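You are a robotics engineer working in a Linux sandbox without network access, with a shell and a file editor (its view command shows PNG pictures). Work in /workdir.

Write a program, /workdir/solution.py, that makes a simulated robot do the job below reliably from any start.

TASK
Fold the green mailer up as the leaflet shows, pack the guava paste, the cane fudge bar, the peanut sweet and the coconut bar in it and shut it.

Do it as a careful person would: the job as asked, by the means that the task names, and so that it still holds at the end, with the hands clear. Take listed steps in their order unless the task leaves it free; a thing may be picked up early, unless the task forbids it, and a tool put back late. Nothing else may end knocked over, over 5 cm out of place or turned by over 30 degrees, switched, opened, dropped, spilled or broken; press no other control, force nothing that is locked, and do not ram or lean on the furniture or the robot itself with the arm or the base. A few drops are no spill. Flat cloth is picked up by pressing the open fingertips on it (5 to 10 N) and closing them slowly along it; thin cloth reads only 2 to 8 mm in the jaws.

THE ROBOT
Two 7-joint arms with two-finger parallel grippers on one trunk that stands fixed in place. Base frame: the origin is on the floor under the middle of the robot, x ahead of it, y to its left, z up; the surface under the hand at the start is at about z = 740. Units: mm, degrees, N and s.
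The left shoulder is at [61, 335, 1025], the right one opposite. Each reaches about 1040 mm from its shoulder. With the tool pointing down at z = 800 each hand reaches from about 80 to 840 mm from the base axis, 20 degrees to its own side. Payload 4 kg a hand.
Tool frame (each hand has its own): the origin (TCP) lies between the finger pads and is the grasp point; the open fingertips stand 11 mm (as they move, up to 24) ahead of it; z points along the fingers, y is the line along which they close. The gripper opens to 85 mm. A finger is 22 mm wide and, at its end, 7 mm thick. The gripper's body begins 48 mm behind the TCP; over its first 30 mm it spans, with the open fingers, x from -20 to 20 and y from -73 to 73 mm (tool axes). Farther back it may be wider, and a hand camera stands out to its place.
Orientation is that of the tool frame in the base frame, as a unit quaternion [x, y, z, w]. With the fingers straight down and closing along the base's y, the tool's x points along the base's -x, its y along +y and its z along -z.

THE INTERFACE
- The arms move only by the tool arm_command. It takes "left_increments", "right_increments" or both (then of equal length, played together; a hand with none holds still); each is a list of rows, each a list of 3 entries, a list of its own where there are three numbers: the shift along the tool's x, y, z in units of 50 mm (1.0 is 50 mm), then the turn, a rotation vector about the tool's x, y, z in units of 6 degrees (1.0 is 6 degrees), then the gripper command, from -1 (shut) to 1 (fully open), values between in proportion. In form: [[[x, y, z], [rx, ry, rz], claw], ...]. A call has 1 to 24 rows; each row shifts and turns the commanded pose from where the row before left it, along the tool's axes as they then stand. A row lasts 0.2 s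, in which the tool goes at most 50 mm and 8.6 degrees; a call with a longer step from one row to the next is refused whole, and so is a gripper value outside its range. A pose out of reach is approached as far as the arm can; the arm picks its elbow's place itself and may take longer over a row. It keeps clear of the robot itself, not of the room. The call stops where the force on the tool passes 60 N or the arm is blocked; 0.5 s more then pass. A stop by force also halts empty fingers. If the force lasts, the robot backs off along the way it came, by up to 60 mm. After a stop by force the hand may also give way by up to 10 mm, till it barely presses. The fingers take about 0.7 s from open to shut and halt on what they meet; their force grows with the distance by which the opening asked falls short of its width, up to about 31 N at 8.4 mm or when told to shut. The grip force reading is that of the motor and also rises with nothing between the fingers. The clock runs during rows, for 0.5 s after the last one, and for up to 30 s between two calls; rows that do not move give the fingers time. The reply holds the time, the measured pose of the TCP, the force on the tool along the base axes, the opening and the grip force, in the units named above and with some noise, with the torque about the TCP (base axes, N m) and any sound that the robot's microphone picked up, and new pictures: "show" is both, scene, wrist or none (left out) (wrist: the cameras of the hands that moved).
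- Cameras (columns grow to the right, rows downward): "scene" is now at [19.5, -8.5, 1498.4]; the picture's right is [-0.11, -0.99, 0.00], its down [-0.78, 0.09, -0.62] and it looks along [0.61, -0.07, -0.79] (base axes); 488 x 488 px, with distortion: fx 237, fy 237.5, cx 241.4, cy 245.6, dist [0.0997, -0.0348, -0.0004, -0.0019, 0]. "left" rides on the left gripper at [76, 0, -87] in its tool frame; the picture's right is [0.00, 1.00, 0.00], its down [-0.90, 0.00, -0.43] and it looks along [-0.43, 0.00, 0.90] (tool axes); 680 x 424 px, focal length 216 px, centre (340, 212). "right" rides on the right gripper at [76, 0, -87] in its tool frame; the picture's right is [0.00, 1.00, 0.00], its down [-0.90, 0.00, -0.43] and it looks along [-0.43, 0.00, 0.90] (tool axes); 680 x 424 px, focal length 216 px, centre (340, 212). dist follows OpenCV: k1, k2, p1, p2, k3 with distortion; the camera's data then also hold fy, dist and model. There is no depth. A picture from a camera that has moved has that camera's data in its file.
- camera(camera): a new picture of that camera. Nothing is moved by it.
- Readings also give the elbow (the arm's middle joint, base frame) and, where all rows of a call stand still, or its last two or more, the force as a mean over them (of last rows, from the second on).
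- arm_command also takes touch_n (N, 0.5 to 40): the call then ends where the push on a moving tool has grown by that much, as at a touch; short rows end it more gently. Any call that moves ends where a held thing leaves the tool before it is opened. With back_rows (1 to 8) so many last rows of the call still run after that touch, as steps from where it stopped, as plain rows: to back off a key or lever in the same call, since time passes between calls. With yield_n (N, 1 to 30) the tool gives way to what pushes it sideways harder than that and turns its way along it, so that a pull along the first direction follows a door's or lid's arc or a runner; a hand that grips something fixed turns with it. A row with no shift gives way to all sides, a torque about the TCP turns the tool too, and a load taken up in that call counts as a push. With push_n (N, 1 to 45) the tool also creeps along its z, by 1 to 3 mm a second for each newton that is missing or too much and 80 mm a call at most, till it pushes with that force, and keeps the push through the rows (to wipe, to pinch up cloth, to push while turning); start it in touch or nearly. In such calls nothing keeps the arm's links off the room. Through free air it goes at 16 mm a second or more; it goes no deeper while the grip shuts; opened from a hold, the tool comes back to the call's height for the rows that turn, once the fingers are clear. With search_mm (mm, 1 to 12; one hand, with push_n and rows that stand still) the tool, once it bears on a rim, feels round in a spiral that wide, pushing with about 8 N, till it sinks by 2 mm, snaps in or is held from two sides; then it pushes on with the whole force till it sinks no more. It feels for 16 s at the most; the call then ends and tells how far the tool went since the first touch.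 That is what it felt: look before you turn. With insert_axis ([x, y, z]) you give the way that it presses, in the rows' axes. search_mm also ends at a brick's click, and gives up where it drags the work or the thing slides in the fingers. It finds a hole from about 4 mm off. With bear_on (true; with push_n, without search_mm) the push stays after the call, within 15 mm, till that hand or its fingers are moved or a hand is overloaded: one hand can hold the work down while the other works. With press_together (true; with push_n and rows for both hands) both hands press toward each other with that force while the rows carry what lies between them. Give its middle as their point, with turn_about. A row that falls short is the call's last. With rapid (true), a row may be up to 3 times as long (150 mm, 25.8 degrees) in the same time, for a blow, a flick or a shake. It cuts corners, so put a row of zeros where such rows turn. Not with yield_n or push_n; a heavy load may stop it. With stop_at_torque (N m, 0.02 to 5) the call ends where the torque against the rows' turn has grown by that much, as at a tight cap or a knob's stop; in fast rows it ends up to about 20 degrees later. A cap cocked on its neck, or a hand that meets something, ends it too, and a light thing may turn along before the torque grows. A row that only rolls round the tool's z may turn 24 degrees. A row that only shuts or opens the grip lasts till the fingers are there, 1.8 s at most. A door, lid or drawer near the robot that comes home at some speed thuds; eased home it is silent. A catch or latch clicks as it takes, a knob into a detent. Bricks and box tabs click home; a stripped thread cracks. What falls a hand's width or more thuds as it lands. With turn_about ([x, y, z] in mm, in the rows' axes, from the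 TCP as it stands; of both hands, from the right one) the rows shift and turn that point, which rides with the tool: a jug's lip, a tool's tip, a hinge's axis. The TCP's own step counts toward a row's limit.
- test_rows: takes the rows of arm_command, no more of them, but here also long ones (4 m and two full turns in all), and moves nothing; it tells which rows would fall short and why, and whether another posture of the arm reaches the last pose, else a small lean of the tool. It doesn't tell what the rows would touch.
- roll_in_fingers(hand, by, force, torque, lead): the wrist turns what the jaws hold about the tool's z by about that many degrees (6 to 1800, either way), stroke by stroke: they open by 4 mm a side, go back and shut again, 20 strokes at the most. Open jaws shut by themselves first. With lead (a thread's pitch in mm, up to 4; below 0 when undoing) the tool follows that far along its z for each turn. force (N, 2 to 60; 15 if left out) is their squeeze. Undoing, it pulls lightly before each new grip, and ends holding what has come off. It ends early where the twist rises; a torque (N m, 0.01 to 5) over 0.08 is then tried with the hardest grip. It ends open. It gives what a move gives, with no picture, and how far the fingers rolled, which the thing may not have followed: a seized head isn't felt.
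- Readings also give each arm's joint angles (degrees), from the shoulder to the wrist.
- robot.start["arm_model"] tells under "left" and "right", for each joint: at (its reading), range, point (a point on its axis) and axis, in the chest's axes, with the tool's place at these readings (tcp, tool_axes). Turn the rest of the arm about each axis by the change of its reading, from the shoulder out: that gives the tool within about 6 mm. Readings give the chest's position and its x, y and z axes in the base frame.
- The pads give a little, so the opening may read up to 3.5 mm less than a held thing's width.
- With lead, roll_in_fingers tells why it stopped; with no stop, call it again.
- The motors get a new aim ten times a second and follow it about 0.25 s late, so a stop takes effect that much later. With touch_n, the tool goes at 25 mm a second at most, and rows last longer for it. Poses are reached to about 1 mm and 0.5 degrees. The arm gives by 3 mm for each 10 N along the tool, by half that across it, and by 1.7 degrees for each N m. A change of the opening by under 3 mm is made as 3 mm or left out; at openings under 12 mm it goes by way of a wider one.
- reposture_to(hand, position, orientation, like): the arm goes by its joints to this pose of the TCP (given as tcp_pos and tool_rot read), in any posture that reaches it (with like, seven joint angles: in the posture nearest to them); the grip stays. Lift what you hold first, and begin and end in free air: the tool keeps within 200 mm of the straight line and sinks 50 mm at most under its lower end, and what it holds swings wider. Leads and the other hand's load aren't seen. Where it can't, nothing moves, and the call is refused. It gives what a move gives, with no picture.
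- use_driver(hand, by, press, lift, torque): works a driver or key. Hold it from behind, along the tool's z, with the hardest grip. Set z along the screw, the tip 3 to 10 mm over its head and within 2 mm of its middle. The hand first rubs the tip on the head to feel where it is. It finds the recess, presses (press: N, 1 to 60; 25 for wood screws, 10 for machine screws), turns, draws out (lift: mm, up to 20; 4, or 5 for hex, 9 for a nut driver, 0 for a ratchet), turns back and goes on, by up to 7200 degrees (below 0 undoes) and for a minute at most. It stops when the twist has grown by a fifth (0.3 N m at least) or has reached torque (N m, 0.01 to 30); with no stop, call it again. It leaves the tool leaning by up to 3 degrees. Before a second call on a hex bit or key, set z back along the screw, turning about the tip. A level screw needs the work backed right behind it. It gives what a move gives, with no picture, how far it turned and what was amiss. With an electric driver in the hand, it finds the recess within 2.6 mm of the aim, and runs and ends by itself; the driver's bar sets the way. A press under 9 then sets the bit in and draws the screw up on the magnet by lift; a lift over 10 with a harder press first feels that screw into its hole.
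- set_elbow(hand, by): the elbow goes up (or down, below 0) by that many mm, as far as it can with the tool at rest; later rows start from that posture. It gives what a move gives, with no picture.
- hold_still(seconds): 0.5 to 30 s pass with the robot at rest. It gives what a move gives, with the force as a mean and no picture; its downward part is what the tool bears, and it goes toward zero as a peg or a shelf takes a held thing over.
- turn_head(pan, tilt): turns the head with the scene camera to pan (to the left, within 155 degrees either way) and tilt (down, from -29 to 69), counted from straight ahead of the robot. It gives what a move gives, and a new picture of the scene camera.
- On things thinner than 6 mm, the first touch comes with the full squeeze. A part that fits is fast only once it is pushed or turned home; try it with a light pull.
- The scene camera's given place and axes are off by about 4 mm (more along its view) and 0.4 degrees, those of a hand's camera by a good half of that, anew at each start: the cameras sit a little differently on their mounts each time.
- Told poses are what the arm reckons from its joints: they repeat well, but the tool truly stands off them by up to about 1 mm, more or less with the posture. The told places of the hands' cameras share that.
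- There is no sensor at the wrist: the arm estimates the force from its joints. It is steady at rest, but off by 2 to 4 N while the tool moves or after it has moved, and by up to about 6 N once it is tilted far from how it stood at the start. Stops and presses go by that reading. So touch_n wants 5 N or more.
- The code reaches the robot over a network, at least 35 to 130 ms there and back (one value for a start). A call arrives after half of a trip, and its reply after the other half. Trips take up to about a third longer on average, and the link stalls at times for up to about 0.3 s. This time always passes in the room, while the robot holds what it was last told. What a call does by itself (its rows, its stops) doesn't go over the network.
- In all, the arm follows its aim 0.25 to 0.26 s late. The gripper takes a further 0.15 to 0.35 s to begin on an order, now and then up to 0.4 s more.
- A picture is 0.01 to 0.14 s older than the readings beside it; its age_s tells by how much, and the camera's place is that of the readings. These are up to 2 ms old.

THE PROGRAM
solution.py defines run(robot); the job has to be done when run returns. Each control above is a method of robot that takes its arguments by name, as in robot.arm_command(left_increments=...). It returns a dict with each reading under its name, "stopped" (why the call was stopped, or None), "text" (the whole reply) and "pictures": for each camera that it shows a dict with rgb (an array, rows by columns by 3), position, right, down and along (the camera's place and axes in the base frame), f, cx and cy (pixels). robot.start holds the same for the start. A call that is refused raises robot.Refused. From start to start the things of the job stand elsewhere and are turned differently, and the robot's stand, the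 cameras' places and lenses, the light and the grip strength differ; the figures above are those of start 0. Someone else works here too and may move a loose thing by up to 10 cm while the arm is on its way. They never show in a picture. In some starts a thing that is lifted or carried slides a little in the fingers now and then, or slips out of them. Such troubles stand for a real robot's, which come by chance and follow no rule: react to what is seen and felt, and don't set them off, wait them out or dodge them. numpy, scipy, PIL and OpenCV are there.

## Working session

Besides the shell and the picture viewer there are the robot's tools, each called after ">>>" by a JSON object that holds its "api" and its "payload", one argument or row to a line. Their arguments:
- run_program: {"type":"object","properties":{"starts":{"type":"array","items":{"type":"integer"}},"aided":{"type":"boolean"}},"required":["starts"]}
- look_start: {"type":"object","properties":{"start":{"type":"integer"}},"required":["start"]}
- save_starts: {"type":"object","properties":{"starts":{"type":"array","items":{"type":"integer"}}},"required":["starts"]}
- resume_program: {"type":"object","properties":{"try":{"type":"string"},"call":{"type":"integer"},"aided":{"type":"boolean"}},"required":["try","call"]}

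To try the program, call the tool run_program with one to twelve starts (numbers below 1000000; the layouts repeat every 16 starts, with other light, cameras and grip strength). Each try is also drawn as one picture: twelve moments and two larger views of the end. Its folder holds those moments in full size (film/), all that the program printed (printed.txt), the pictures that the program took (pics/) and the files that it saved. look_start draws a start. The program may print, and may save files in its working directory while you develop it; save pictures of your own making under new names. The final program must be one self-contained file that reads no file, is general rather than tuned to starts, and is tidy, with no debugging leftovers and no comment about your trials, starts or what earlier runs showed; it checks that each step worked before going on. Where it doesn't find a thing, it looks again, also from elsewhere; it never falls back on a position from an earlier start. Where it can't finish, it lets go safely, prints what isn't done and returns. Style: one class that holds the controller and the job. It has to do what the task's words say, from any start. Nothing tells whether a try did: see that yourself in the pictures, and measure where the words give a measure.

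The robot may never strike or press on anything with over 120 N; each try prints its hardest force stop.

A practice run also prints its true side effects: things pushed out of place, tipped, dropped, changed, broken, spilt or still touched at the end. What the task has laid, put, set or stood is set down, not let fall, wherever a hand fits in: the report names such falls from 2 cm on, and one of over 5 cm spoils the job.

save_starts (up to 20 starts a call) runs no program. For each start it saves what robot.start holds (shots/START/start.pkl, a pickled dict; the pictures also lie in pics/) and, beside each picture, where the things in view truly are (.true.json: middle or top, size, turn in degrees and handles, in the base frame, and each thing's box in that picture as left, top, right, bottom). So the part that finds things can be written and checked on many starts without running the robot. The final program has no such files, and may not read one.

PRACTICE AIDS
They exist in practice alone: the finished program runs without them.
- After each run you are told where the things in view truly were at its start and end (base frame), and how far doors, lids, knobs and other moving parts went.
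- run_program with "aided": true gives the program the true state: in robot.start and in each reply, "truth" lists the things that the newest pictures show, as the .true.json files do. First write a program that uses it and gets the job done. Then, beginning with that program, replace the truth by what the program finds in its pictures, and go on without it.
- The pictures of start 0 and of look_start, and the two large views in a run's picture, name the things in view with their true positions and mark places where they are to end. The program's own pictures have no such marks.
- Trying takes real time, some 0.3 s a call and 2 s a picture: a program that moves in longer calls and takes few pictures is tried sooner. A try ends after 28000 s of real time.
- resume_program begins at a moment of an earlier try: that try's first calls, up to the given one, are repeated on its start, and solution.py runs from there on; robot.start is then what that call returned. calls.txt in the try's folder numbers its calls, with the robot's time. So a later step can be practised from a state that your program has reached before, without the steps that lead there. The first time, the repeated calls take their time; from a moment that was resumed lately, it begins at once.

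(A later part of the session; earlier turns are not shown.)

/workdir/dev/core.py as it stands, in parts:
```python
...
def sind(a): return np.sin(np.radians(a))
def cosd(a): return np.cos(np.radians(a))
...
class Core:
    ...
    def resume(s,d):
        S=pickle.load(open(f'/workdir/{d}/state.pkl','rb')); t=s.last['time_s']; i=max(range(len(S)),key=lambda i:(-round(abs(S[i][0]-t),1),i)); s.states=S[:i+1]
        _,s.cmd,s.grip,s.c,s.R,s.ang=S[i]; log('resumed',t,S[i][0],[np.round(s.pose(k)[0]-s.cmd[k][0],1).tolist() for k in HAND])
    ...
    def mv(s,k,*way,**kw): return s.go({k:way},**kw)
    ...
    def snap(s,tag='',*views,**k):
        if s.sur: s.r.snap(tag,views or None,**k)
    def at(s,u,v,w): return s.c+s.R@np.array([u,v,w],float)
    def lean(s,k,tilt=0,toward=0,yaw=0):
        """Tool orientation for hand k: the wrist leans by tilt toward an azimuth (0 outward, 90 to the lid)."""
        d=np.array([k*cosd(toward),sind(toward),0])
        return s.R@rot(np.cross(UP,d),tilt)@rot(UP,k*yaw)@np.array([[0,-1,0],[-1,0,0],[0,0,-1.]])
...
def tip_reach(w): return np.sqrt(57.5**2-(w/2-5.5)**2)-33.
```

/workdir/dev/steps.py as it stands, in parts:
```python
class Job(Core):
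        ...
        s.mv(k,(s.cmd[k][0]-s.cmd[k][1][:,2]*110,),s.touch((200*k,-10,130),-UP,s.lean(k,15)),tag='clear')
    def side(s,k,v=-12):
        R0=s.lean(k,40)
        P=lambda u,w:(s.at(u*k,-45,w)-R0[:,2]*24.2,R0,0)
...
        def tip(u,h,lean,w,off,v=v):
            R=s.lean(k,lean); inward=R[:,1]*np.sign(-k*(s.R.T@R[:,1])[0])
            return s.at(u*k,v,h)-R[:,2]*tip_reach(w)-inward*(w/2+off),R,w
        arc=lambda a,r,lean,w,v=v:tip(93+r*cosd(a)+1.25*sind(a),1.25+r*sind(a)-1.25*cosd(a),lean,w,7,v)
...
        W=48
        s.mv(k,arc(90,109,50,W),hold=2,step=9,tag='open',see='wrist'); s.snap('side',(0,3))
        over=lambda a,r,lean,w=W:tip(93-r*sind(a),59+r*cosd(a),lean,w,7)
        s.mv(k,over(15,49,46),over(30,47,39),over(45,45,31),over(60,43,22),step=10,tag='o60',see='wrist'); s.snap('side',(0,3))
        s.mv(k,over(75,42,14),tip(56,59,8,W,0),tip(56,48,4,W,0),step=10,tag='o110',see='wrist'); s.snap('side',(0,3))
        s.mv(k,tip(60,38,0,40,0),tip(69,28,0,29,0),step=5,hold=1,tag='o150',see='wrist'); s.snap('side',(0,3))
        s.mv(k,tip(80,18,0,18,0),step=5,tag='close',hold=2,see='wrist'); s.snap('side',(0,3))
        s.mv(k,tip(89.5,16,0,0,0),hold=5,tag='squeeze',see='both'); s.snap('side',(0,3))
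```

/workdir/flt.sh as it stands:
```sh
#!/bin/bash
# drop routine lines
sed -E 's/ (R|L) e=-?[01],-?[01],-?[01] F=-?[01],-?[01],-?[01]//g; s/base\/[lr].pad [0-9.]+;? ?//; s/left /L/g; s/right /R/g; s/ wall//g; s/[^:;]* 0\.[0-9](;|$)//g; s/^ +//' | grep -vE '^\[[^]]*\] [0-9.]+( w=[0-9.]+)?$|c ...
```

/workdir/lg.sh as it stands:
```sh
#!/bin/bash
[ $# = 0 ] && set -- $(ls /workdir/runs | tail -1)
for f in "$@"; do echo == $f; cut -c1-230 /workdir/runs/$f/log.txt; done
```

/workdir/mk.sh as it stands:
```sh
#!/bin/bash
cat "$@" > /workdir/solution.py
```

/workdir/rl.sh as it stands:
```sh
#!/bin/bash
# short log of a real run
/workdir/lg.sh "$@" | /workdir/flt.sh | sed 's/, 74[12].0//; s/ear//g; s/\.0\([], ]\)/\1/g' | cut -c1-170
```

```bash
cd /workdir; for r in 015_start10 015_start26; do ./rl.sh $r | grep -E '^=|F=.*[0-9]{2}|>>' | sed 's/[RL]lidwin=[0-9]*//g' | awk '!/^=/{print;next}{n++; if(n==9||n==10||n==12||n==13||n==14||n==18||n==22||n==27||n==35||n>=41) print n,$0}' | grep -vE 'slide|press|hold\]'; done
```

```text
[140] 28.8 R e=-0,6,9 F=-0,10,14
9 = [455, 1] -90 Rbac=-15 bac=143 lid=-7 fro=-2  Lbac=-15
10 = [455, 1] -90 fro=-2 Rbac=-11 bac=86  Lbac=-12
[140] 62.3 R e=-1,-4,6 F=2,-12,8
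12 = [455, 1] -90 fro=143 Lbac=-12 Lfro=-16 bac=82 Rfro=-16
13 = [456, 1] -89 fro=87 Lbac=-12 bac=82 Lfro=-12 Rfro=-12
14 = [455, 1] -89 fro=87 bac=82 Lfro=-12 Lbac=-12 Rfro=-12
18 = [456, 1] -89  fro=87 bac=77 Rbac=91 Lfro=-12 Lbac=-12 Rfro=-12
22 = [456, 1] -89 bac=77 fro=81 Rfro=92 Lbac=-12 Lfro=-12 Rbac=91 
27 = [455, 3] -89 Rfro=89 Rbac=91 fro=82 bac=76 Lbac=91 Lfro=-12
35 = [455, 3] -89 Rbac=91 Rfro=89  bac=87 fro=87 lid=2 
[open] 179.4 L e=0,2,1 F=0,-1,1 w=48.3
[o60] 181.6 L e=1,2,1 F=-1,0,1 w=48.3
41 = [425, -1] -91 Ltop=48 Linn=14 Lout=90 Rbac=91 Lfro=92 Rfro=89 bac=84 fro=87 Lbac=91 
[o110] 182.9 L e=1,2,2 F=1,1,2 w=48.3
42 = [425, -1] -91 Ltop=92 Linn=14 Lout=90 Lfro=92 Lbac=91 Rbac=91 Rfro=89 bac=84 fro=87 
[o150] 184.5 L e=1,3,2 F=4,-1,1 w=27.3
43 = [425, -1] -91 Ltop=97 Linn=53 Lout=90 Lfro=92 Lbac=90 Rbac=91 Rfro=89 bac=85 fro=87 
[close] 186.1 L e=4,2,7 F=7,-2,14 w=21.3
44 = [425, -1] -91 Ltop=98 Linn=63 Lout=89 Lfro=89 Lbac=89 Rbac=91 Rfro=89 bac=86 fro=87 
[squeeze] 187.9 L e=4,3,9 F=5,-3,19 w=20.8
45 = [426, -1] -91 Ltop=96 Linn=65 Lout=89 Lfro=89 Lbac=89 Rbac=91 Rfro=89 bac=86 fro=87  lid=1
46 = [425, -1] -91 Ltop=96 Linn=66 Lout=89 Lfro=89 Lbac=89  fro=87 bac=86 lid=1 
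47 = [426, -1] -91 Ltop=93 Linn=69 Lout=89 Lfro=89 Rinn=6 Rtop=6  Rout=83  Rfro=89 fro=87
[open] 198.9 R e=1,-1,-0 F=-0,2,1 w=48.1
48 = [426, -1] -91 Ltop=93 Linn=70 Lout=89 Lfro=89 Rinn=5 Rtop=5  Rout=85 Rfro=89 Rbac=91 
[o60] 200.9 R e=1,-0,2 F=1,0,2 w=48.1
49 = [426, -1] -91 Ltop=92 Linn=70 Lout=89 Lfro=89 Rtop=47 Rinn=14 Rout=90 Rfro=90  Rbac=91 
50 = [426, -1] -91 Ltop=92 Rtop=97 Linn=71 Lout=89 Lfro=89 Rinn=11 Rout=90 Rfro=90 Lbac=89 Rbac=90 
[o150] 203.9 R e=0,-0,1 F=-1,-1,2 w=29.7
51 = [426, -1] -91 Ltop=91 Rtop=98 Linn=72 Lout=89 Rinn=51 Rout=90 Lfro=89 Rfro=90 Lbac=89 Rbac=90 
[close] 205.5 R e=-4,-0,7 F=-5,-3,14 w=21.3
52 = [426, -1] -91 Ltop=91 Rtop=98 Linn=72 Lout=89 Rinn=61 Rout=90 Rfro=90 Lfro=89 Lbac=89 Rbac=90 
[squeeze] 207.3 R e=-4,-0,9 F=-4,-4,17 w=20.8
53 = [426, -1] -91 Ltop=90 Rtop=98 Linn=73 Lout=89 Rinn=63 Rout=89 Rfro=89 Lfro=89 Lbac=89 Rbac=89  fro=87
[release] 210.7 R e=-4,-1,9 F=-1,-1,-1 w=25.7 L e=3,1,9 F=3,1,1 w=25.1
54 = [424, -1] -90 Ltop=89 Rtop=96 Linn=72 Lout=89 Rinn=60 Rout=89 Rfro=89 Lfro=89 Lbac=89 Rbac=89  
[up] 211.8 R e=1,-0,1 F=-2,-0,-1 w=25.9 L e=1,1,1 F=3,-1,-2 w=25.1
55 = [395, -1, 793] -92 tilt 48 Lfro=89 Rfro=89 Ltop=88 Rtop=96 Lout=89 Linn=76 Rinn=62 Rout=89 fro=87  
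[140] 28.1 R e=-1,6,8 F=-3,7,16
9 = [454, 0] -89 bac=143 Rbac=-16 lid=-8 fro=-2  Lbac=-16
10 = [454, 0] -89 fro=-2 Rbac=-11 bac=87  Lbac=-13
[140] 61.6 R e=-1,-5,5 F=4,-13,14
12 = [455, -1] -89 fro=144 Lbac=-13 Lfro=-17 bac=83 Rfro=-17
13 = [456, -1] -88 fro=87 Lbac=-13 bac=83 Lfro=-12 Rfro=-12
14 = [456, -1] -88 fro=87 bac=83 Lfro=-12 Lbac=-13 Rfro=-12
18 = [456, -1] -88  fro=87 bac=79 Rbac=91 Lfro=-12 Lbac=-13 Rfro=-12
22 = [456, -1] -88 fro=80 bac=79 Rfro=92 Lfro=-12 Lbac=-13 Rbac=91 
27 = [455, 1] -88 Rbac=91 Rfro=88 bac=78 fro=82 Lbac=90 Lfro=-12
35 = [455, 2] -88 Rbac=91  Rfro=88 bac=88 fro=87 lid=2 
[open] 172.8 L e=0,1,-0 F=2,0,-1 w=48.0
[o60] 174.9 L e=-0,1,1 F=2,-1,0 w=48.4
41 = [423, 0] -90 Ltop=48 Linn=13 Lout=90 Rbac=91 Lfro=92 bac=84 Rfro=88 fro=87 Lbac=91 
[o110] 176.1 L e=-0,1,1 F=1,-0,2 w=48.4
42 = [423, 0] -90 Ltop=94 Linn=14 Lout=90 Lfro=92 Lbac=90 Rbac=91 bac=85 Rfro=88 fro=87 
[o150] 177.7 L e=1,1,1 F=2,1,2 w=29.6
43 = [423, 0] -90 Ltop=97 Linn=50 Lout=90 Lfro=92 Lbac=90 Rbac=91 bac=86 Rfro=88 fro=87 
[close] 179.2 L e=4,1,7 F=6,-2,14 w=20.7
44 = [424, 0] -90 Ltop=98 Linn=63 Lout=89 Lfro=89 Lbac=89 Rbac=91 bac=86 Rfro=88 fro=87 
[squeeze] 181 L e=4,1,9 F=6,-3,19 w=20.7
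45 = [424, 0] -90 Ltop=96 Linn=65 Lout=89 Lfro=89 Lbac=89 Rbac=91 bac=86 Rfro=88 fro=87  lid=1
46 = [424, 0] -90 Ltop=95 Linn=67 Lout=89 Lfro=89 Lbac=89  fro=87 bac=86 lid=1 
47 = [425, 1] -90 Ltop=92 Linn=71 Lout=89 Lfro=89 Rinn=6 Rtop=7  Rout=84 Rfro=89  fro=87
48 = [425, 1] -90 Ltop=91 Linn=72 Lout=89 Lfro=89 Rinn=4 Rtop=5 Rout=86  Rfro=89 Rbac=91 
[o60] 195 R e=0,-0,-1 F=0,-2,4 w=48.8
49 = [425, 1] -90 Ltop=91 Linn=73 Lout=89 Lfro=89 Rtop=51 Rinn=13 Lbac=89 Rout=90 Rfro=90 Rbac=91 
[o110] 196.2 R e=1,-1,-1 F=-1,-2,6 w=48.8
50 = [425, 1] -90 Ltop=90 Rtop=98 Linn=73 Lout=89 Lfro=89 Rinn=13 Rout=90 Rfro=90 Lbac=89 Rbac=90 
[o150] 197.8 R e=-0,-0,0 F=-2,-0,5 w=29.2
51 = [425, 1] -90 Ltop=90 Rtop=99 Linn=74 Lout=89 Rinn=52 Rout=90 Lfro=89 Rfro=90 Lbac=89 Rbac=90 fro=87
[close] 199.3 R e=-4,-0,6 F=-6,-2,14 w=21.1
52 = [425, 1] -90 Ltop=89 Rtop=98 Linn=75 Rinn=63 Lout=89 Rout=89 Rfro=89 Lfro=89 Lbac=89 Rbac=89 fro=87
[squeeze] 201.1 R e=-5,-0,8 F=-6,-3,20 w=21.1
53 = [425, 1] -90 Ltop=89 Rtop=96 Linn=75 Rinn=65 Lout=89 Rout=89 Rfro=89 Lfro=89 Lbac=89 Rbac=89 fro=87 
[release] 203.7 R e=-4,-1,8 F=-2,0,1 w=25.4 L e=2,2,10 F=3,0,0 a=2 w=25.4
54 = [425, 0] -90 Ltop=84 Rtop=93 Linn=77 Rinn=64 Lout=88 Rout=89 Rfro=89 Lfro=89 Lbac=89 Rbac=89 fro=87 
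[up] 205.4 w=25.4 L e=0,-0,-0 F=2,1,-0 w=25.0
>> hd: thud, thud
55 = [467, 60, 57] -119 tilt 30
```

```bash
cd /workdir; awk '$2>170 && $2<183' runs/015_start10/calls.txt; python3 - <<'EOF'
s=open('dev/steps.py').read()
i=s.index("    def side(")
s=s[:i]+'''    def tip(s,k,u,h,lean,w,off,v):
        R=s.lean(k,lean); inward=R[:,1]*np.sign(-k*(s.R.T@R[:,1])[0])
        return s.at(u*k,v,h)-R[:,2]*tip_reach(w)-inward*(w/2+off),R,w
    def side(s,k,v=-12):
        R0=s.lean(k,40)
        P=lambda u,w:(s.at(u*k,-45,w)-R0[:,2]*24.2,R0,0)
        s.mv(k,P(250,70),P(240,-12),P(224,-28),step=30,tag='below')
        arc=lambda a,r,lean,w,v=v:s.tip(k,93+r*cosd(a)+1.25*sind(a),1.25+r*sind(a)-1.25*cosd(a),lean,w,7,v)
        s.mv(k,P(204,-28),P(200,15),arc(20,102,40,0,-38),arc(35,102,40,0,-28),arc(50,104,40,0,-20),arc(65,107,45,0),arc(80,109,48,0),arc(90,109,50,0),step=15,tag='90',see='wrist'); s.snap('side',(0,3))
        s.mv(k,arc(90,109,50,48),hold=2,step=9,tag='open',see='wrist'); s.snap('side',(0,3))
        s.roll(k,v)
    def roll(s,k,v=-12,W=48):
        tip=lambda u,h,lean,w,off=0:s.tip(k,u,h,lean,w,off,v)
        over=lambda a,r,lean,w=W:tip(93-r*sind(a),59+r*cosd(a),lean,w,7)
        s.mv(k,over(15,49,46),over(30,47,39),over(45,45,31),over(60,43,22),over(75,42,14),tip(56,59,8,W),tip(56,48,4,W),step=10,tag='o110'); s.snap('side',(0,3))
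        s.mv(k,tip(60,38,0,40),tip(69,30,0,29),step=5,hold=1,tag='o150',see='wrist'); s.snap('side',(0,3))
        s.mv(k,tip(78,32,0,19),step=5,tag='close',hold=2,see='wrist'); s.snap('side',(0,3))
        s.mv(k,tip(89.5,35,0,0),step=5,hold=4,tag='squeeze',see='wrist'); s.snap('side',(0,3))
        s.mv(k,tip(89.5,20,0,0),step=4,hold=1,tag='seat',see='wrist'); s.snap('side',(0,3))
'''
open('dev/steps.py','w').write(s)
EOF
cat > dev/r6.py <<'EOF'
def run(robot):
    j=Job(robot); j.resume('runs/015_start10'); j.roll(-1)
    j.mv(-1,(None,None,40),hold=4,tag='release',see='wrist')
EOF
./mk.sh dev/core.py dev/steps.py dev/r6.py
```

```text
77 170.7 s arm_command
78 170.8 s camera
79 173.8 s arm_command
80 177.8 s arm_command
81 179.4 s arm_command
82 181.6 s arm_command
83 182.9 s arm_command
```

>>> {"api": "resume_program", "payload": {
  "try": "015_start10",
  "call": 81,
  "aided": true
}}

```text
start 10: the program ran to its end; ended at 192 s after 6 calls; force stops 0; side effects: sweet box is still touched; sweet box left inner is still touched; picture: runs/016_start10/film.png
truly, at the start (base frame, mm): green mailer middle [569.0, -45.0, 741.0], turned -87.0 degrees; guava paste middle [524.0, 336.0, 750.0], turned -89.0 degrees; green mailer inside top [573.0, -44.0, 743.0], turned -87.0 degrees; cane fudge bar middle [772.0, 323.0, 750.0], turned -90.0 degrees; peanut sweet middle [505.0, -361.0, 749.0], turned 149.0 degrees; coconut bar middle [772.0, -266.0, 749.0], turned 136.0 degrees; green mailer right front ear middle [494.0, -163.0, 741.0], turned to -0.0 degrees (shut 90.0, open 0.0); green mailer right inner wall middle [580.0, -231.0, 741.0], turned to 0.0 degrees (shut 90.0, open 0.0); green mailer right wall top middle [578.0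, -199.0, 741.0], turned to 0.0 degrees (shut 90.0, open 0.0); green mailer right outer wall middle [576.0, -167.0, 741.0], turned to -0.0 degrees (shut 90.0, open 0.0); green mailer left inner wall middle [559.0, 142.0, 741.0], turned to 0.0 degrees (shut 90.0, open 0.0); green mailer right back ear middle [657.0, -154.0, 741.0], turned to 0.0 degrees (shut 90.0, open 0.0); green mailer front wall middle [487.0, -49.0, 741.0], turned to 0.0 degrees (shut 90.0, open 0.0); green mailer left wall top middle [561.0, 110.0, 741.0], turned to 0.0 degrees (shut 90.0, open 0.0); green mailer left front ear middle [482.0, 64.0, 741.0], turned to -0.0 degrees (shut 90.0, open 0.0); green mailer left outer wall middle [563.0, 78.0, 741.0], turned to -0.0 degrees (shut 90.0, open 0.0)
truly, at the end (base frame, mm): green mailer middle [426.0, 0.0, 741.0], turned -91.0 degrees; guava paste middle [524.0, 336.0, 750.0], turned -89.0 degrees; green mailer inside top [430.0, 0.0, 743.0], turned -91.0 degrees; peanut sweet middle [505.0, -361.0, 749.0], turned 149.0 degrees; green mailer left wall top middle [427.0, 92.0, 800.0], turned to 85.4 degrees (shut 90.0, open 0.0); green mailer left inner wall middle [427.0, 70.0, 779.0], turned to 55.9 degrees (shut 90.0, open 0.0); green mailer left outer wall middle [427.0, 94.0, 771.0], turned to 87.5 degrees (shut 90.0, open 0.0); green mailer left front ear middle [395.0, 90.0, 770.0], turned to 89.3 degrees (shut 90.0, open 0.0); green mailer right back ear middle [457.0, -90.0, 771.0], turned to 90.6 degrees (shut 90.0, open 0.0); green mailer right front ear middle [393.0, -90.0, 770.0], turned to 89.3 degrees (shut 90.0, open 0.0); green mailer back wall middle [482.0, -1.0, 771.0], turned to 85.8 degrees (shut 90.0, open 0.0);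 green mailer front wall middle [370.0, 0.0, 770.0], turned to 86.9 degrees (shut 90.0, open 0.0); green mailer right outer wall middle [425.0, -123.0, 742.0], turned to 0.0 degrees (shut 90.0, open 0.0); green mailer left lid wing middle [488.0, 102.0, 852.0], turned to 1.5 degrees (shut 90.0, open 0.0); green mailer lid middle [487.0, -1.0, 852.0], turned to 0.9 degrees (shut 90.0, open 0.0); green mailer right wall top middle [424.0, -155.0, 742.0], turned to -0.1 degrees (shut 90.0, open 0.0)
truly, parts that move: green mailer right front ear turns from 90 (shut) to 0 (open) degrees: -0 at the start, -25.7 to 170.7 on the way, 89.3 at the end; green mailer right inner wall turns from 90 (shut) to 0 (open) degrees: 0 at the start, 0 to 0.3 on the way, 0.1 at the end; green mailer right wall top turns from 90 (shut) to 0 (open) degrees: 0 at the start, -0.3 to 0.2 on the way, -0.1 at the end; green mailer right outer wall turns from 90 (shut) to 0 (open) degrees: -0 at the start, -0 to -0 on the way, 0 at the end; green mailer left inner wall turns from 90 (shut) to 0 (open) degrees: 0 at the start, 0 to 68.4 on the way, 55.9 at the end; green mailer right back ear turns from 90 (shut) to 0 (open) degrees: 0 at the start, -26.8 to 169.4 on the way, 90.6 at the end; green mailer front wall turns from 90 (shut) to 0 (open) degrees: 0 at the start, -2.1 to 145.5 on the way, 86.9 at the end; green mailer left wall top turns from 90 (shut) to 0 (open) degrees: 0 at the start, -0.2 to 97.5 on the way, 85.4 at the end
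```

```bash
cd /workdir; ./rl.sh | sed 's/[RL]lidwin=[0-9]*//g'
```

```text
== 016_start10
resumed 179.4 179.4 [[-0.5, -0.1, 14.4], [1.6, 0, 0.5]]
[o110] 182.1 L e=1,2,2 F=2,-1,3 w=48.3
[o150] 183.7 L e=1,2,2 F=4,-1,3 w=29.7
= [425, -1] -91 Ltop=98 Linn=48 Lout=90 Lfro=92 Lbac=90 Rbac=91 Rfro=89 bac=86 fro=87
[close] 184.9 L e=2,2,0 F=7,-1,-2 w=19.2
= [425, -1] -91 Ltop=97 Linn=62 Lout=89 Lfro=89 Lbac=89 Rbac=91 Rfro=89 bac=86 fro=87
[squeeze] 186.5 L e=2,2,-1 F=8,0,-1 w=17.6
= [426, -1] -91 Ltop=94 Linn=68 Lout=89 Lfro=89 Lbac=89 Rbac=91 Rfro=89 bac=86 fro=87 
[seat] 188.1 L e=2,2,14 F=3,-7,29 w=17.3
= [426, 0] -91 Ltop=94 Linn=68 Lout=89 Lfro=89 Lbac=89 Rbac=91 Rfro=89 bac=86 fro=87 
[release] 191.5 L e=2,1,14 F=3,2,-1 w=40.5
= [426, 0] -91 Ltop=85 Linn=56 Lout=88 Lfro=89 Lbac=89 Rbac=91 Rfro=89 bac=86 fro=87
```

```bash
cd /workdir; ls; ls dev sur runs; cat dev/core.py
```

```text
dev
flt.sh
lg.sh
mk.sh
mont.py
pics
rl.sh
runs
sg.sh
shots
solution.py
start0
sur
tmp
dev:
core.py
e1.py
e2.py
e3.py
e4.py
e5.py
e6.py
e7.py
e8.py
lib.py
r1.py
r2.py
r3.py
r4.py
r5.py
r6.py
steps.py
vis.py

runs:
002_start1
003_start10
004_start10
005_start10
005_start9
006_start10
006_start26
006_start42
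006_start58
007_start10
007_start26
008_start10
008_start26
008_start42
008_start58
009_start10
010_start10
011_start10
012_start10
013_start10
014_start10
015_start10
015_start26
016_start10

sur:
go.py
kin.py
sim.py
import numpy as np, cv2, time, json, pickle, os, builtins
from scipy.spatial.transform import Rotation as Rot
HAND={1:'right',-1:'left'}
TABLE=740.
START=int(os.getcwd().split('start')[-1].split('_')[0]) if 'start' in os.getcwd() else 0
def log(*a):
    with open('log.txt','a') as f: builtins.print(*a,file=f)
def unit(v):
    v=np.asarray(v,float); return v/np.linalg.norm(v)
def rot(axis,deg): return Rot.from_rotvec(unit(axis)*np.radians(deg)).as_matrix()
def sind(a): return np.sin(np.radians(a))
def cosd(a): return np.cos(np.radians(a))
UP=np.array([0.,0,1])
class Core:
    def __init__(s,robot):
        s.r=robot; s.last=robot.start; s.sur=type(robot).__name__=='Sim'
        s.grip={k:s.width(k) for k in HAND}; s.cmd={k:s.pose(k) for k in HAND}; s.ang={}; s.c=np.zeros(3); s.R=np.eye(3); s.states=[]; s.T0=time.time()
    def keep(s):
        s.states.append((s.last['time_s'],dict(s.cmd),dict(s.grip),s.c,s.R,dict(s.ang))); pickle.dump(s.states,open('state.pkl','wb'))
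    def resume(s,d):
        S=pickle.load(open(f'/workdir/{d}/state.pkl','rb')); t=s.last['time_s']; i=max(range(len(S)),key=lambda i:(-round(abs(S[i][0]-t),1),i)); s.states=S[:i+1]
        _,s.cmd,s.grip,s.c,s.R,s.ang=S[i]; log('resumed',t,S[i][0],[np.round(s.pose(k)[0]-s.cmd[k][0],1).tolist() for k in HAND])
    def width(s,k): return min(85.,float(s.last[HAND[k]+'_gripper_width']))
    def pose(s,k): return np.array(s.last[HAND[k]+'_tcp_pos'],float),Rot.from_quat(s.last[HAND[k]+'_tool_rot']).as_matrix()
    def rows(s,k,way,step,turn):
        p,R=s.cmd[k]; g=s.grip[k]; out=[]
        for w in way:
            q,Q,G=(*w,None,None)[:3]
            q=p if q is None else np.asarray(q,float); Q=R if Q is None else Q; g=g if G is None else G
            rv=Rot.from_matrix(R.T@Q).as_rotvec(degrees=True)
            roll=np.hypot(*rv[:2])<1e-6
            n=max(1,int(np.ceil(max(np.linalg.norm(q-p)/step,np.linalg.norm(rv)/(turn*2.8 if roll else turn))-1e-6)))
            if roll: rv[:2]=0
            for i in range(n):
                Ri=R@Rot.from_rotvec(rv*i/n,degrees=True).as_matrix()
                out.append([(Ri.T@(q-p)/n/50).tolist(),(rv/n/6).tolist(),float(np.clip(g/42.5-1,-1,1))])
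            p,R=q,Q
        s.grip[k]=g; s.cmd[k]=(p,R)
        return out
    def go(s,ways,step=45,turn=8,hold=0,tag='',see=None,**kw):
        R={k:s.rows(k,w,step,turn) for k,w in ways.items()}
        m=max(map(len,R.values()))+hold
        for v in R.values(): v+=[[[0,0,0],[0,0,0],v[-1][2]]]*(m-len(v))
        for i in range(0,m,24):
            a={HAND[k]+'_increments':v[i:i+24] for k,v in R.items()}
            if see and i+24>=m: a['show']=see
            s.last=s.r.arm_command(**a,**kw)
            if i+24<m: s.notes()
            if s.last['stopped']: break
        s.report(tag,R)
        if s.last['stopped'] or 'short by' in s.last['text']:
            for k in R: s.cmd[k]=s.pose(k)
        if see or (s.sur and tag.endswith('!')): s.truth()
        s.keep()
        return s.last
    def mv(s,k,*way,**kw): return s.go({k:way},**kw)
    def wait(s,t): s.last=s.r.hold_still(seconds=t); s.keep()
    def notes(s):
        for l in s.last['text'].split('\n'):
            if l and not l.startswith(('left_','right_','time_s','chest','head','left joints','right joints')): log('    >>',l)
    def report(s,tag,ks):
        L=s.last; o=[]; f=lambda v:','.join(f'{x:.0f}' for x in v)
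        for k in ks:
            h=HAND[k]; p,R=s.pose(k); e=s.R.T@(p-s.cmd[k][0]); a=np.linalg.norm(Rot.from_matrix(R@s.cmd[k][1].T).as_rotvec(degrees=True))
            o.append(f"{h[0].upper()} e={f(e)} F={f(s.R.T@L[h+'_force'])}"+(f' a={a:.0f}' if a>1.5 else '')+(f" w={L[h+'_gripper_width']}" if s.grip[k] or L[h+'_gripper_width']>1 else ''))
        log(f"[{tag}] {L['time_s']}",*o); s.notes()
        with open('joints.txt','a') as f_: builtins.print(json.dumps([tag]+[[L[h+'_tcp_pos'],L[h+'_tool_rot'],L[h+'_joint angles']] for h in('left','right')]),file=f_)
    def truth(s,L=None):
        o=[]; s.true=None
        for t in (L or s.last).get('truth') or []:
            if t['name']=='green mailer': s.true=t; o.append(f"{t['centre']} {t['yaw']}"+(f" tilt {t['tilt']}" if t['tilt'] else ''))
            elif 'now' in t:
                n=''.join(w[0].upper() if w in('left','right') else w[:3] for w in t['name'][13:].split() if w!='wall'); s.ang[n]=t['now']
                if abs(t['now'])>.6: o.append(f"{n}={t['now']:.0f}")
        log('      =',' '.join(o))
    def place(s,c,yaw): s.c=np.array([c[0],c[1],TABLE]); s.R=rot(UP,yaw)
    def look(s,cam='scene'):
        s.truth(s.r.camera(camera=cam) if cam else None)
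        for c in('left','right'):
            if not s.true: s.truth(s.r.camera(camera=c))
        s.place(s.true['centre'],s.true['yaw']); s.keep()
    def snap(s,tag='',*views,**k):
        if s.sur: s.r.snap(tag,views or None,**k)
    def at(s,u,v,w): return s.c+s.R@np.array([u,v,w],float)
    def lean(s,k,tilt=0,toward=0,yaw=0):
        """Tool orientation for hand k: the wrist leans by tilt toward an azimuth (0 outward, 90 to the lid)."""
        d=np.array([k*cosd(toward),sind(toward),0])
        return s.R@rot(np.cross(UP,d),tilt)@rot(UP,k*yaw)@np.array([[0,-1,0],[-1,0,0],[0,0,-1.]])
    def touch(s,point,into,R,opening=0):
        """TCP pose at which the fingertips touch the plane through point (box frame) going along into."""
        n=s.R@unit(into); t=R.T@n; z=tip_reach(opening)
        out=11*abs(t[0])+max((opening/2+7)*abs(t[1]),(opening/2+12)*abs(t[1])-6*t[2])
        return s.at(*point)-R[:,2]*z-n*out,R,opening
def tip_reach(w): return np.sqrt(57.5**2-(w/2-5.5)**2)-33.
```

```bash
cd /workdir; cat dev/steps.py; cat dev/r4.py dev/r6.py; cat rl.sh lg.sh sg.sh mk.sh flt.sh
```

```text
class Job(Core):
    def press(s,k,u,v,R,depth=18,above=30,**kw):
        s.mv(k,s.touch((u,v,above),-UP,R),s.touch((u,v,8),-UP,R),tag='to hold')
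        s.mv(k,s.touch((u,v,2.5-depth),-UP,R),step=10,tag='hold',**kw)
    def rise(s,k,by): return (s.cmd[k][0]+UP*by,)
    def slide(s,c,yaw,u=125):
        R={k:s.lean(k,0,0,0) for k in HAND}
        two=lambda w:{k:[(s.at(u*k,10,w+24.2),R[k],0)] for k in HAND}
        s.go(two(25),tag='over'); s.go(two(-6),step=12,tag='press')
        for i in range(4):
            d=np.r_[c,TABLE]-s.c; a=yaw-np.degrees(np.arctan2(s.R[1,0],s.R[0,0]))
            if np.linalg.norm(d)<4 and abs(a)<1.5: break
            Q=rot(UP,a*1.1); s.go({k:[(s.c+d*1.1+Q@(s.cmd[k][0]-s.c),)] for k in HAND},step=15,tag='slide',see='scene'); s.place(s.true['centre'],s.true['yaw'])
        s.go({k:[s.rise(k,50)] for k in HAND},tag='up')
    def back_wall(s):
        RL=s.lean(-1,20,-90); RR=s.lean(1,62,10,-80); R2=s.lean(1,50,30,-60); R3=s.lean(1,30,30,-30)
        s.go({-1:[s.touch((-15,-97,30),-UP,RL)],1:[s.touch((175,190,70),-UP,RR),s.touch((160,186,4),-UP,RR)]},tag='a')
        s.mv(-1,s.touch((-15,-97,-11),-UP,RL),step=8,tag='seesaw',see='both')
        s.mv(1,s.touch((108,176,4),-UP,RR),step=25,tag='under')
        RH=s.lean(-1,57,-75,15)
        s.mv(-1,s.touch((-15,-97,30),-UP,RL),step=15,tag='let down!')
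        s.press(-1,-42,-20,RH,above=40); s.look(); s.snap('held',(0,3))
        def arc(a,u,r,R): n=np.array([0,-sind(a),cosd(a)]); return s.touch(np.array([u,54+r*cosd(a),1.25+r*sind(a)])-1.25*n,n,R)
        s.mv(1,*[arc(a,105,128,RR) for a in(20,35,50)],step=15,tag='50',see='wrist')
        s.mv(1,arc(65,108,128,RR),arc(80,108,126,RR),arc(95,108,122,R2),step=20,tag='95',see='wrist'); s.snap('95')
        s.mv(1,arc(105,85,100,R2),arc(115,60,70,R3),arc(122,45,50,R3),arc(130,45,46,R3),arc(145,45,46,R3),arc(159,45,46,R3),step=15,tag='140',see='both'); s.snap('140',(90,3))
        s.wait(16)
        s.mv(1,arc(120,45,46,R3),arc(100,70,46,R2),arc(85,125,50,R2),arc(70,175,60,R2),step=20,tag='off',see='both')
    def front_wall(s):
        RH=s.lean(-1,40,-5,0); RR=s.lean(1,35,-90,0)
        s.go({-1:[s.rise(-1,25),s.touch((-40,-10,40),-UP,s.lean(-1,35,-30)),s.touch((-50,17,30),-UP,RH)],1:[s.touch((230,40,110),-UP,s.lean(1,30,0)),s.touch((150,-80,110),-UP,s.lean(1,10,-90)),s.touch((28,-135,40),-UP,RR)]},tag='a')
        s.press(-1,-50,17,RH); s.look()
        def arc(a,r=44): n=np.array([0,sind(a),cosd(a)]); return s.touch(np.array([28,-54-r*cosd(a),1.25+r*sind(a)])-1.25*n,n,RR)
        P=lambda v,w:(s.at(28,v,w)-RR@[-11,0,24.2],RR)
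        s.mv(1,P(-122,0),P(-100,-28),step=20,tag='below'); s.mv(1,P(-92,-28),P(-92,14),*[arc(a) for a in range(45,136,15)],arc(147),arc(157),step=12,tag='140',see='both'); s.snap('front',(0,3))
        s.wait(16)
        s.mv(1,*[arc(a) for a in(120,100,80,60)],step=20,tag='off',see='both')
    def ear(s,k,e,wall=88,top=174):
        """Ear on side k at end e (-1 front, 1 back)."""
        up=np.array([0,e*cosd(wall),sind(wall)]); inn=np.array([0,-e*sind(wall),cosd(wall)]); out=np.array([k,0,0.])
        def arc(a):
            d=out*cosd(a)+inn*sind(a); n=inn*cosd(a)-out*sind(a); I=lambda *y:np.interp(a,[0,60,100,160],y)
            R=s.lean(k,I(50,45,35,28),I(12,0,-20,-45)) if e>0 else s.lean(k,I(21,25,25,22),I(-70,-25,0,20))
            return s.touch(np.array([89.5*k,54*e,1.25])+up*I(12,16,16,11)+d*I(38,38,38,36)-1.25*n,n,R)
        a0=arc(-36); s.mv(k,(a0[0]+s.R@[k*70*(e>0),0,75],*a0[1:]),(a0[0]+s.R@[k*45*(e>0),0,8],),a0,tag='to ear')
        s.mv(k,*[arc(a) for a in range(0,91,15)],step=15,tag='90',see='wrist')
        s.mv(k,*[arc(a) for a in range(105,top,15)],arc(top),step=15,tag='top',hold=5,see='both'); s.snap(f'ear {e}',(0,89),span=320)
        s.mv(k,*[arc(a) for a in range(top-25,64,-25)],arc(60),step=20,tag='off',see='both')
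        s.mv(k,(s.cmd[k][0]+s.R@[k*45,0,10],),s.rise(k,60),tag='up'); s.look()
    def square(s,k):
        R=s.lean(k,20); F=lambda v,w:(s.at(70*k,v,w)-R[:,2]*24,R,0); B=lambda u,v,w:(s.at(u*k,v,w)-R[:,2]*24,R,0)
        s.mv(k,F(-95,90),F(-95,35),tag='to front'); s.mv(k,F(-64,35),step=10,tag='push',see='both'); s.mv(k,F(-90,35),step=10,tag='off',see='wrist')
        s.mv(k,B(175,-70,135),B(175,115,135),B(108,115,135),tag='to back'); s.mv(k,B(108,58,135),step=15,tag='push',see='both'); s.mv(k,B(108,100,135),step=15,tag='off',see='both')
        s.mv(k,B(175,100,135),B(200,0,135),tag='away')
    def hold(s,k,u=28,v=3):
        s.mv(k,s.rise(k,max(0,TABLE+(40 if abs((s.R.T@(s.cmd[k][0]-s.c))[0])<80 else 110)-s.cmd[k][0][2])),tag='up')
        R=s.lean(k,18,-25,0); s.press(k,u*k,v,R,above=70,depth=17); s.look()
    def clear(s,k):
        s.mv(k,(s.cmd[k][0]-s.cmd[k][1][:,2]*110,),s.touch((200*k,-10,130),-UP,s.lean(k,15)),tag='clear')
    def tip(s,k,u,h,lean,w,off,v):
        R=s.lean(k,lean); inward=R[:,1]*np.sign(-k*(s.R.T@R[:,1])[0])
        return s.at(u*k,v,h)-R[:,2]*tip_reach(w)-inward*(w/2+off),R,w
    def side(s,k,v=-12):
        R0=s.lean(k,40)
        P=lambda u,w:(s.at(u*k,-45,w)-R0[:,2]*24.2,R0,0)
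        s.mv(k,P(250,70),P(240,-12),P(224,-28),step=30,tag='below')
        arc=lambda a,r,lean,w,v=v:s.tip(k,93+r*cosd(a)+1.25*sind(a),1.25+r*sind(a)-1.25*cosd(a),lean,w,7,v)
        s.mv(k,P(204,-28),P(200,15),arc(20,102,40,0,-38),arc(35,102,40,0,-28),arc(50,104,40,0,-20),arc(65,107,45,0),arc(80,109,48,0),arc(90,109,50,0),step=15,tag='90',see='wrist'); s.snap('side',(0,3))
        s.mv(k,arc(90,109,50,48),hold=2,step=9,tag='open',see='wrist'); s.snap('side',(0,3))
        s.roll(k,v)
    def roll(s,k,v=-12,W=48):
        tip=lambda u,h,lean,w,off=0:s.tip(k,u,h,lean,w,off,v)
        over=lambda a,r,lean,w=W:tip(93-r*sind(a),59+r*cosd(a),lean,w,7)
        s.mv(k,over(15,49,46),over(30,47,39),over(45,45,31),over(60,43,22),over(75,42,14),tip(56,59,8,W),tip(56,48,4,W),step=10,tag='o110'); s.snap('side',(0,3))
        s.mv(k,tip(60,38,0,40),tip(69,30,0,29),step=5,hold=1,tag='o150',see='wrist'); s.snap('side',(0,3))
        s.mv(k,tip(78,32,0,19),step=5,tag='close',hold=2,see='wrist'); s.snap('side',(0,3))
        s.mv(k,tip(89.5,35,0,0),step=5,hold=4,tag='squeeze',see='wrist'); s.snap('side',(0,3))
        s.mv(k,tip(89.5,20,0,0),step=4,hold=1,tag='seat',see='wrist'); s.snap('side',(0,3))
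def run(robot):
    j=Job(robot); j.look(None)
    j.slide((457,0),-90); j.back_wall(); j.front_wall()
    j.mv(1,j.rise(1,70),tag='up'); j.hold(-1); j.mv(1,j.touch((220,0,110),-UP,j.lean(1,30,0)),tag='round')
    j.ear(1,1); j.ear(1,-1); j.clear(-1); j.hold(1); j.ear(-1,1); j.ear(-1,-1); j.square(-1)
    j.clear(1); j.slide((427,0),-90,175); j.mv(-1,j.touch((-230,-10,130),-UP,j.lean(-1,15))); j.hold(1); j.side(-1)
    j.clear(1); j.look(); j.side(1)
    j.go({k:[(None,None,25)] for k in HAND},hold=3,tag='release',see='both'); j.go({k:[j.rise(k,70)] for k in HAND},tag='up',see='both')
    if j.sur: robot.save('sides.pkl')
def run(robot):
    j=Job(robot); j.resume('runs/015_start10'); j.roll(-1)
    j.mv(-1,(None,None,40),hold=4,tag='release',see='wrist')
#!/bin/bash
# short log of a real run
/workdir/lg.sh "$@" | /workdir/flt.sh | sed 's/, 74[12].0//; s/ear//g; s/\.0\([], ]\)/\1/g' | cut -c1-170
#!/bin/bash
[ $# = 0 ] && set -- $(ls /workdir/runs | tail -1)
for f in "$@"; do echo == $f; cut -c1-230 /workdir/runs/$f/log.txt; done
#!/bin/bash
st=$1; shift
python3 /workdir/sur/go.py $st "$@"; cat /workdir/tmp/s_start$st/log.txt | grep -v '^ *>> *$' | cut -c1-260
#!/bin/bash
cat "$@" > /workdir/solution.py
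#!/bin/bash
# drop routine lines
sed -E 's/ (R|L) e=-?[01],-?[01],-?[01] F=-?[01],-?[01],-?[01]//g; s/base\/[lr].pad [0-9.]+;? ?//; s/left /L/g; s/right /R/g; s/ wall//g; s/[^:;]* 0\.[0-9](;|$)//g; s/^ +//' | grep -vE '^\[[^]]*\] [0-9.]+( w=[0-9.]+)?$|contacts: *$' | { [ "$1" = n ] && cat || grep -v 'near:'; }
```

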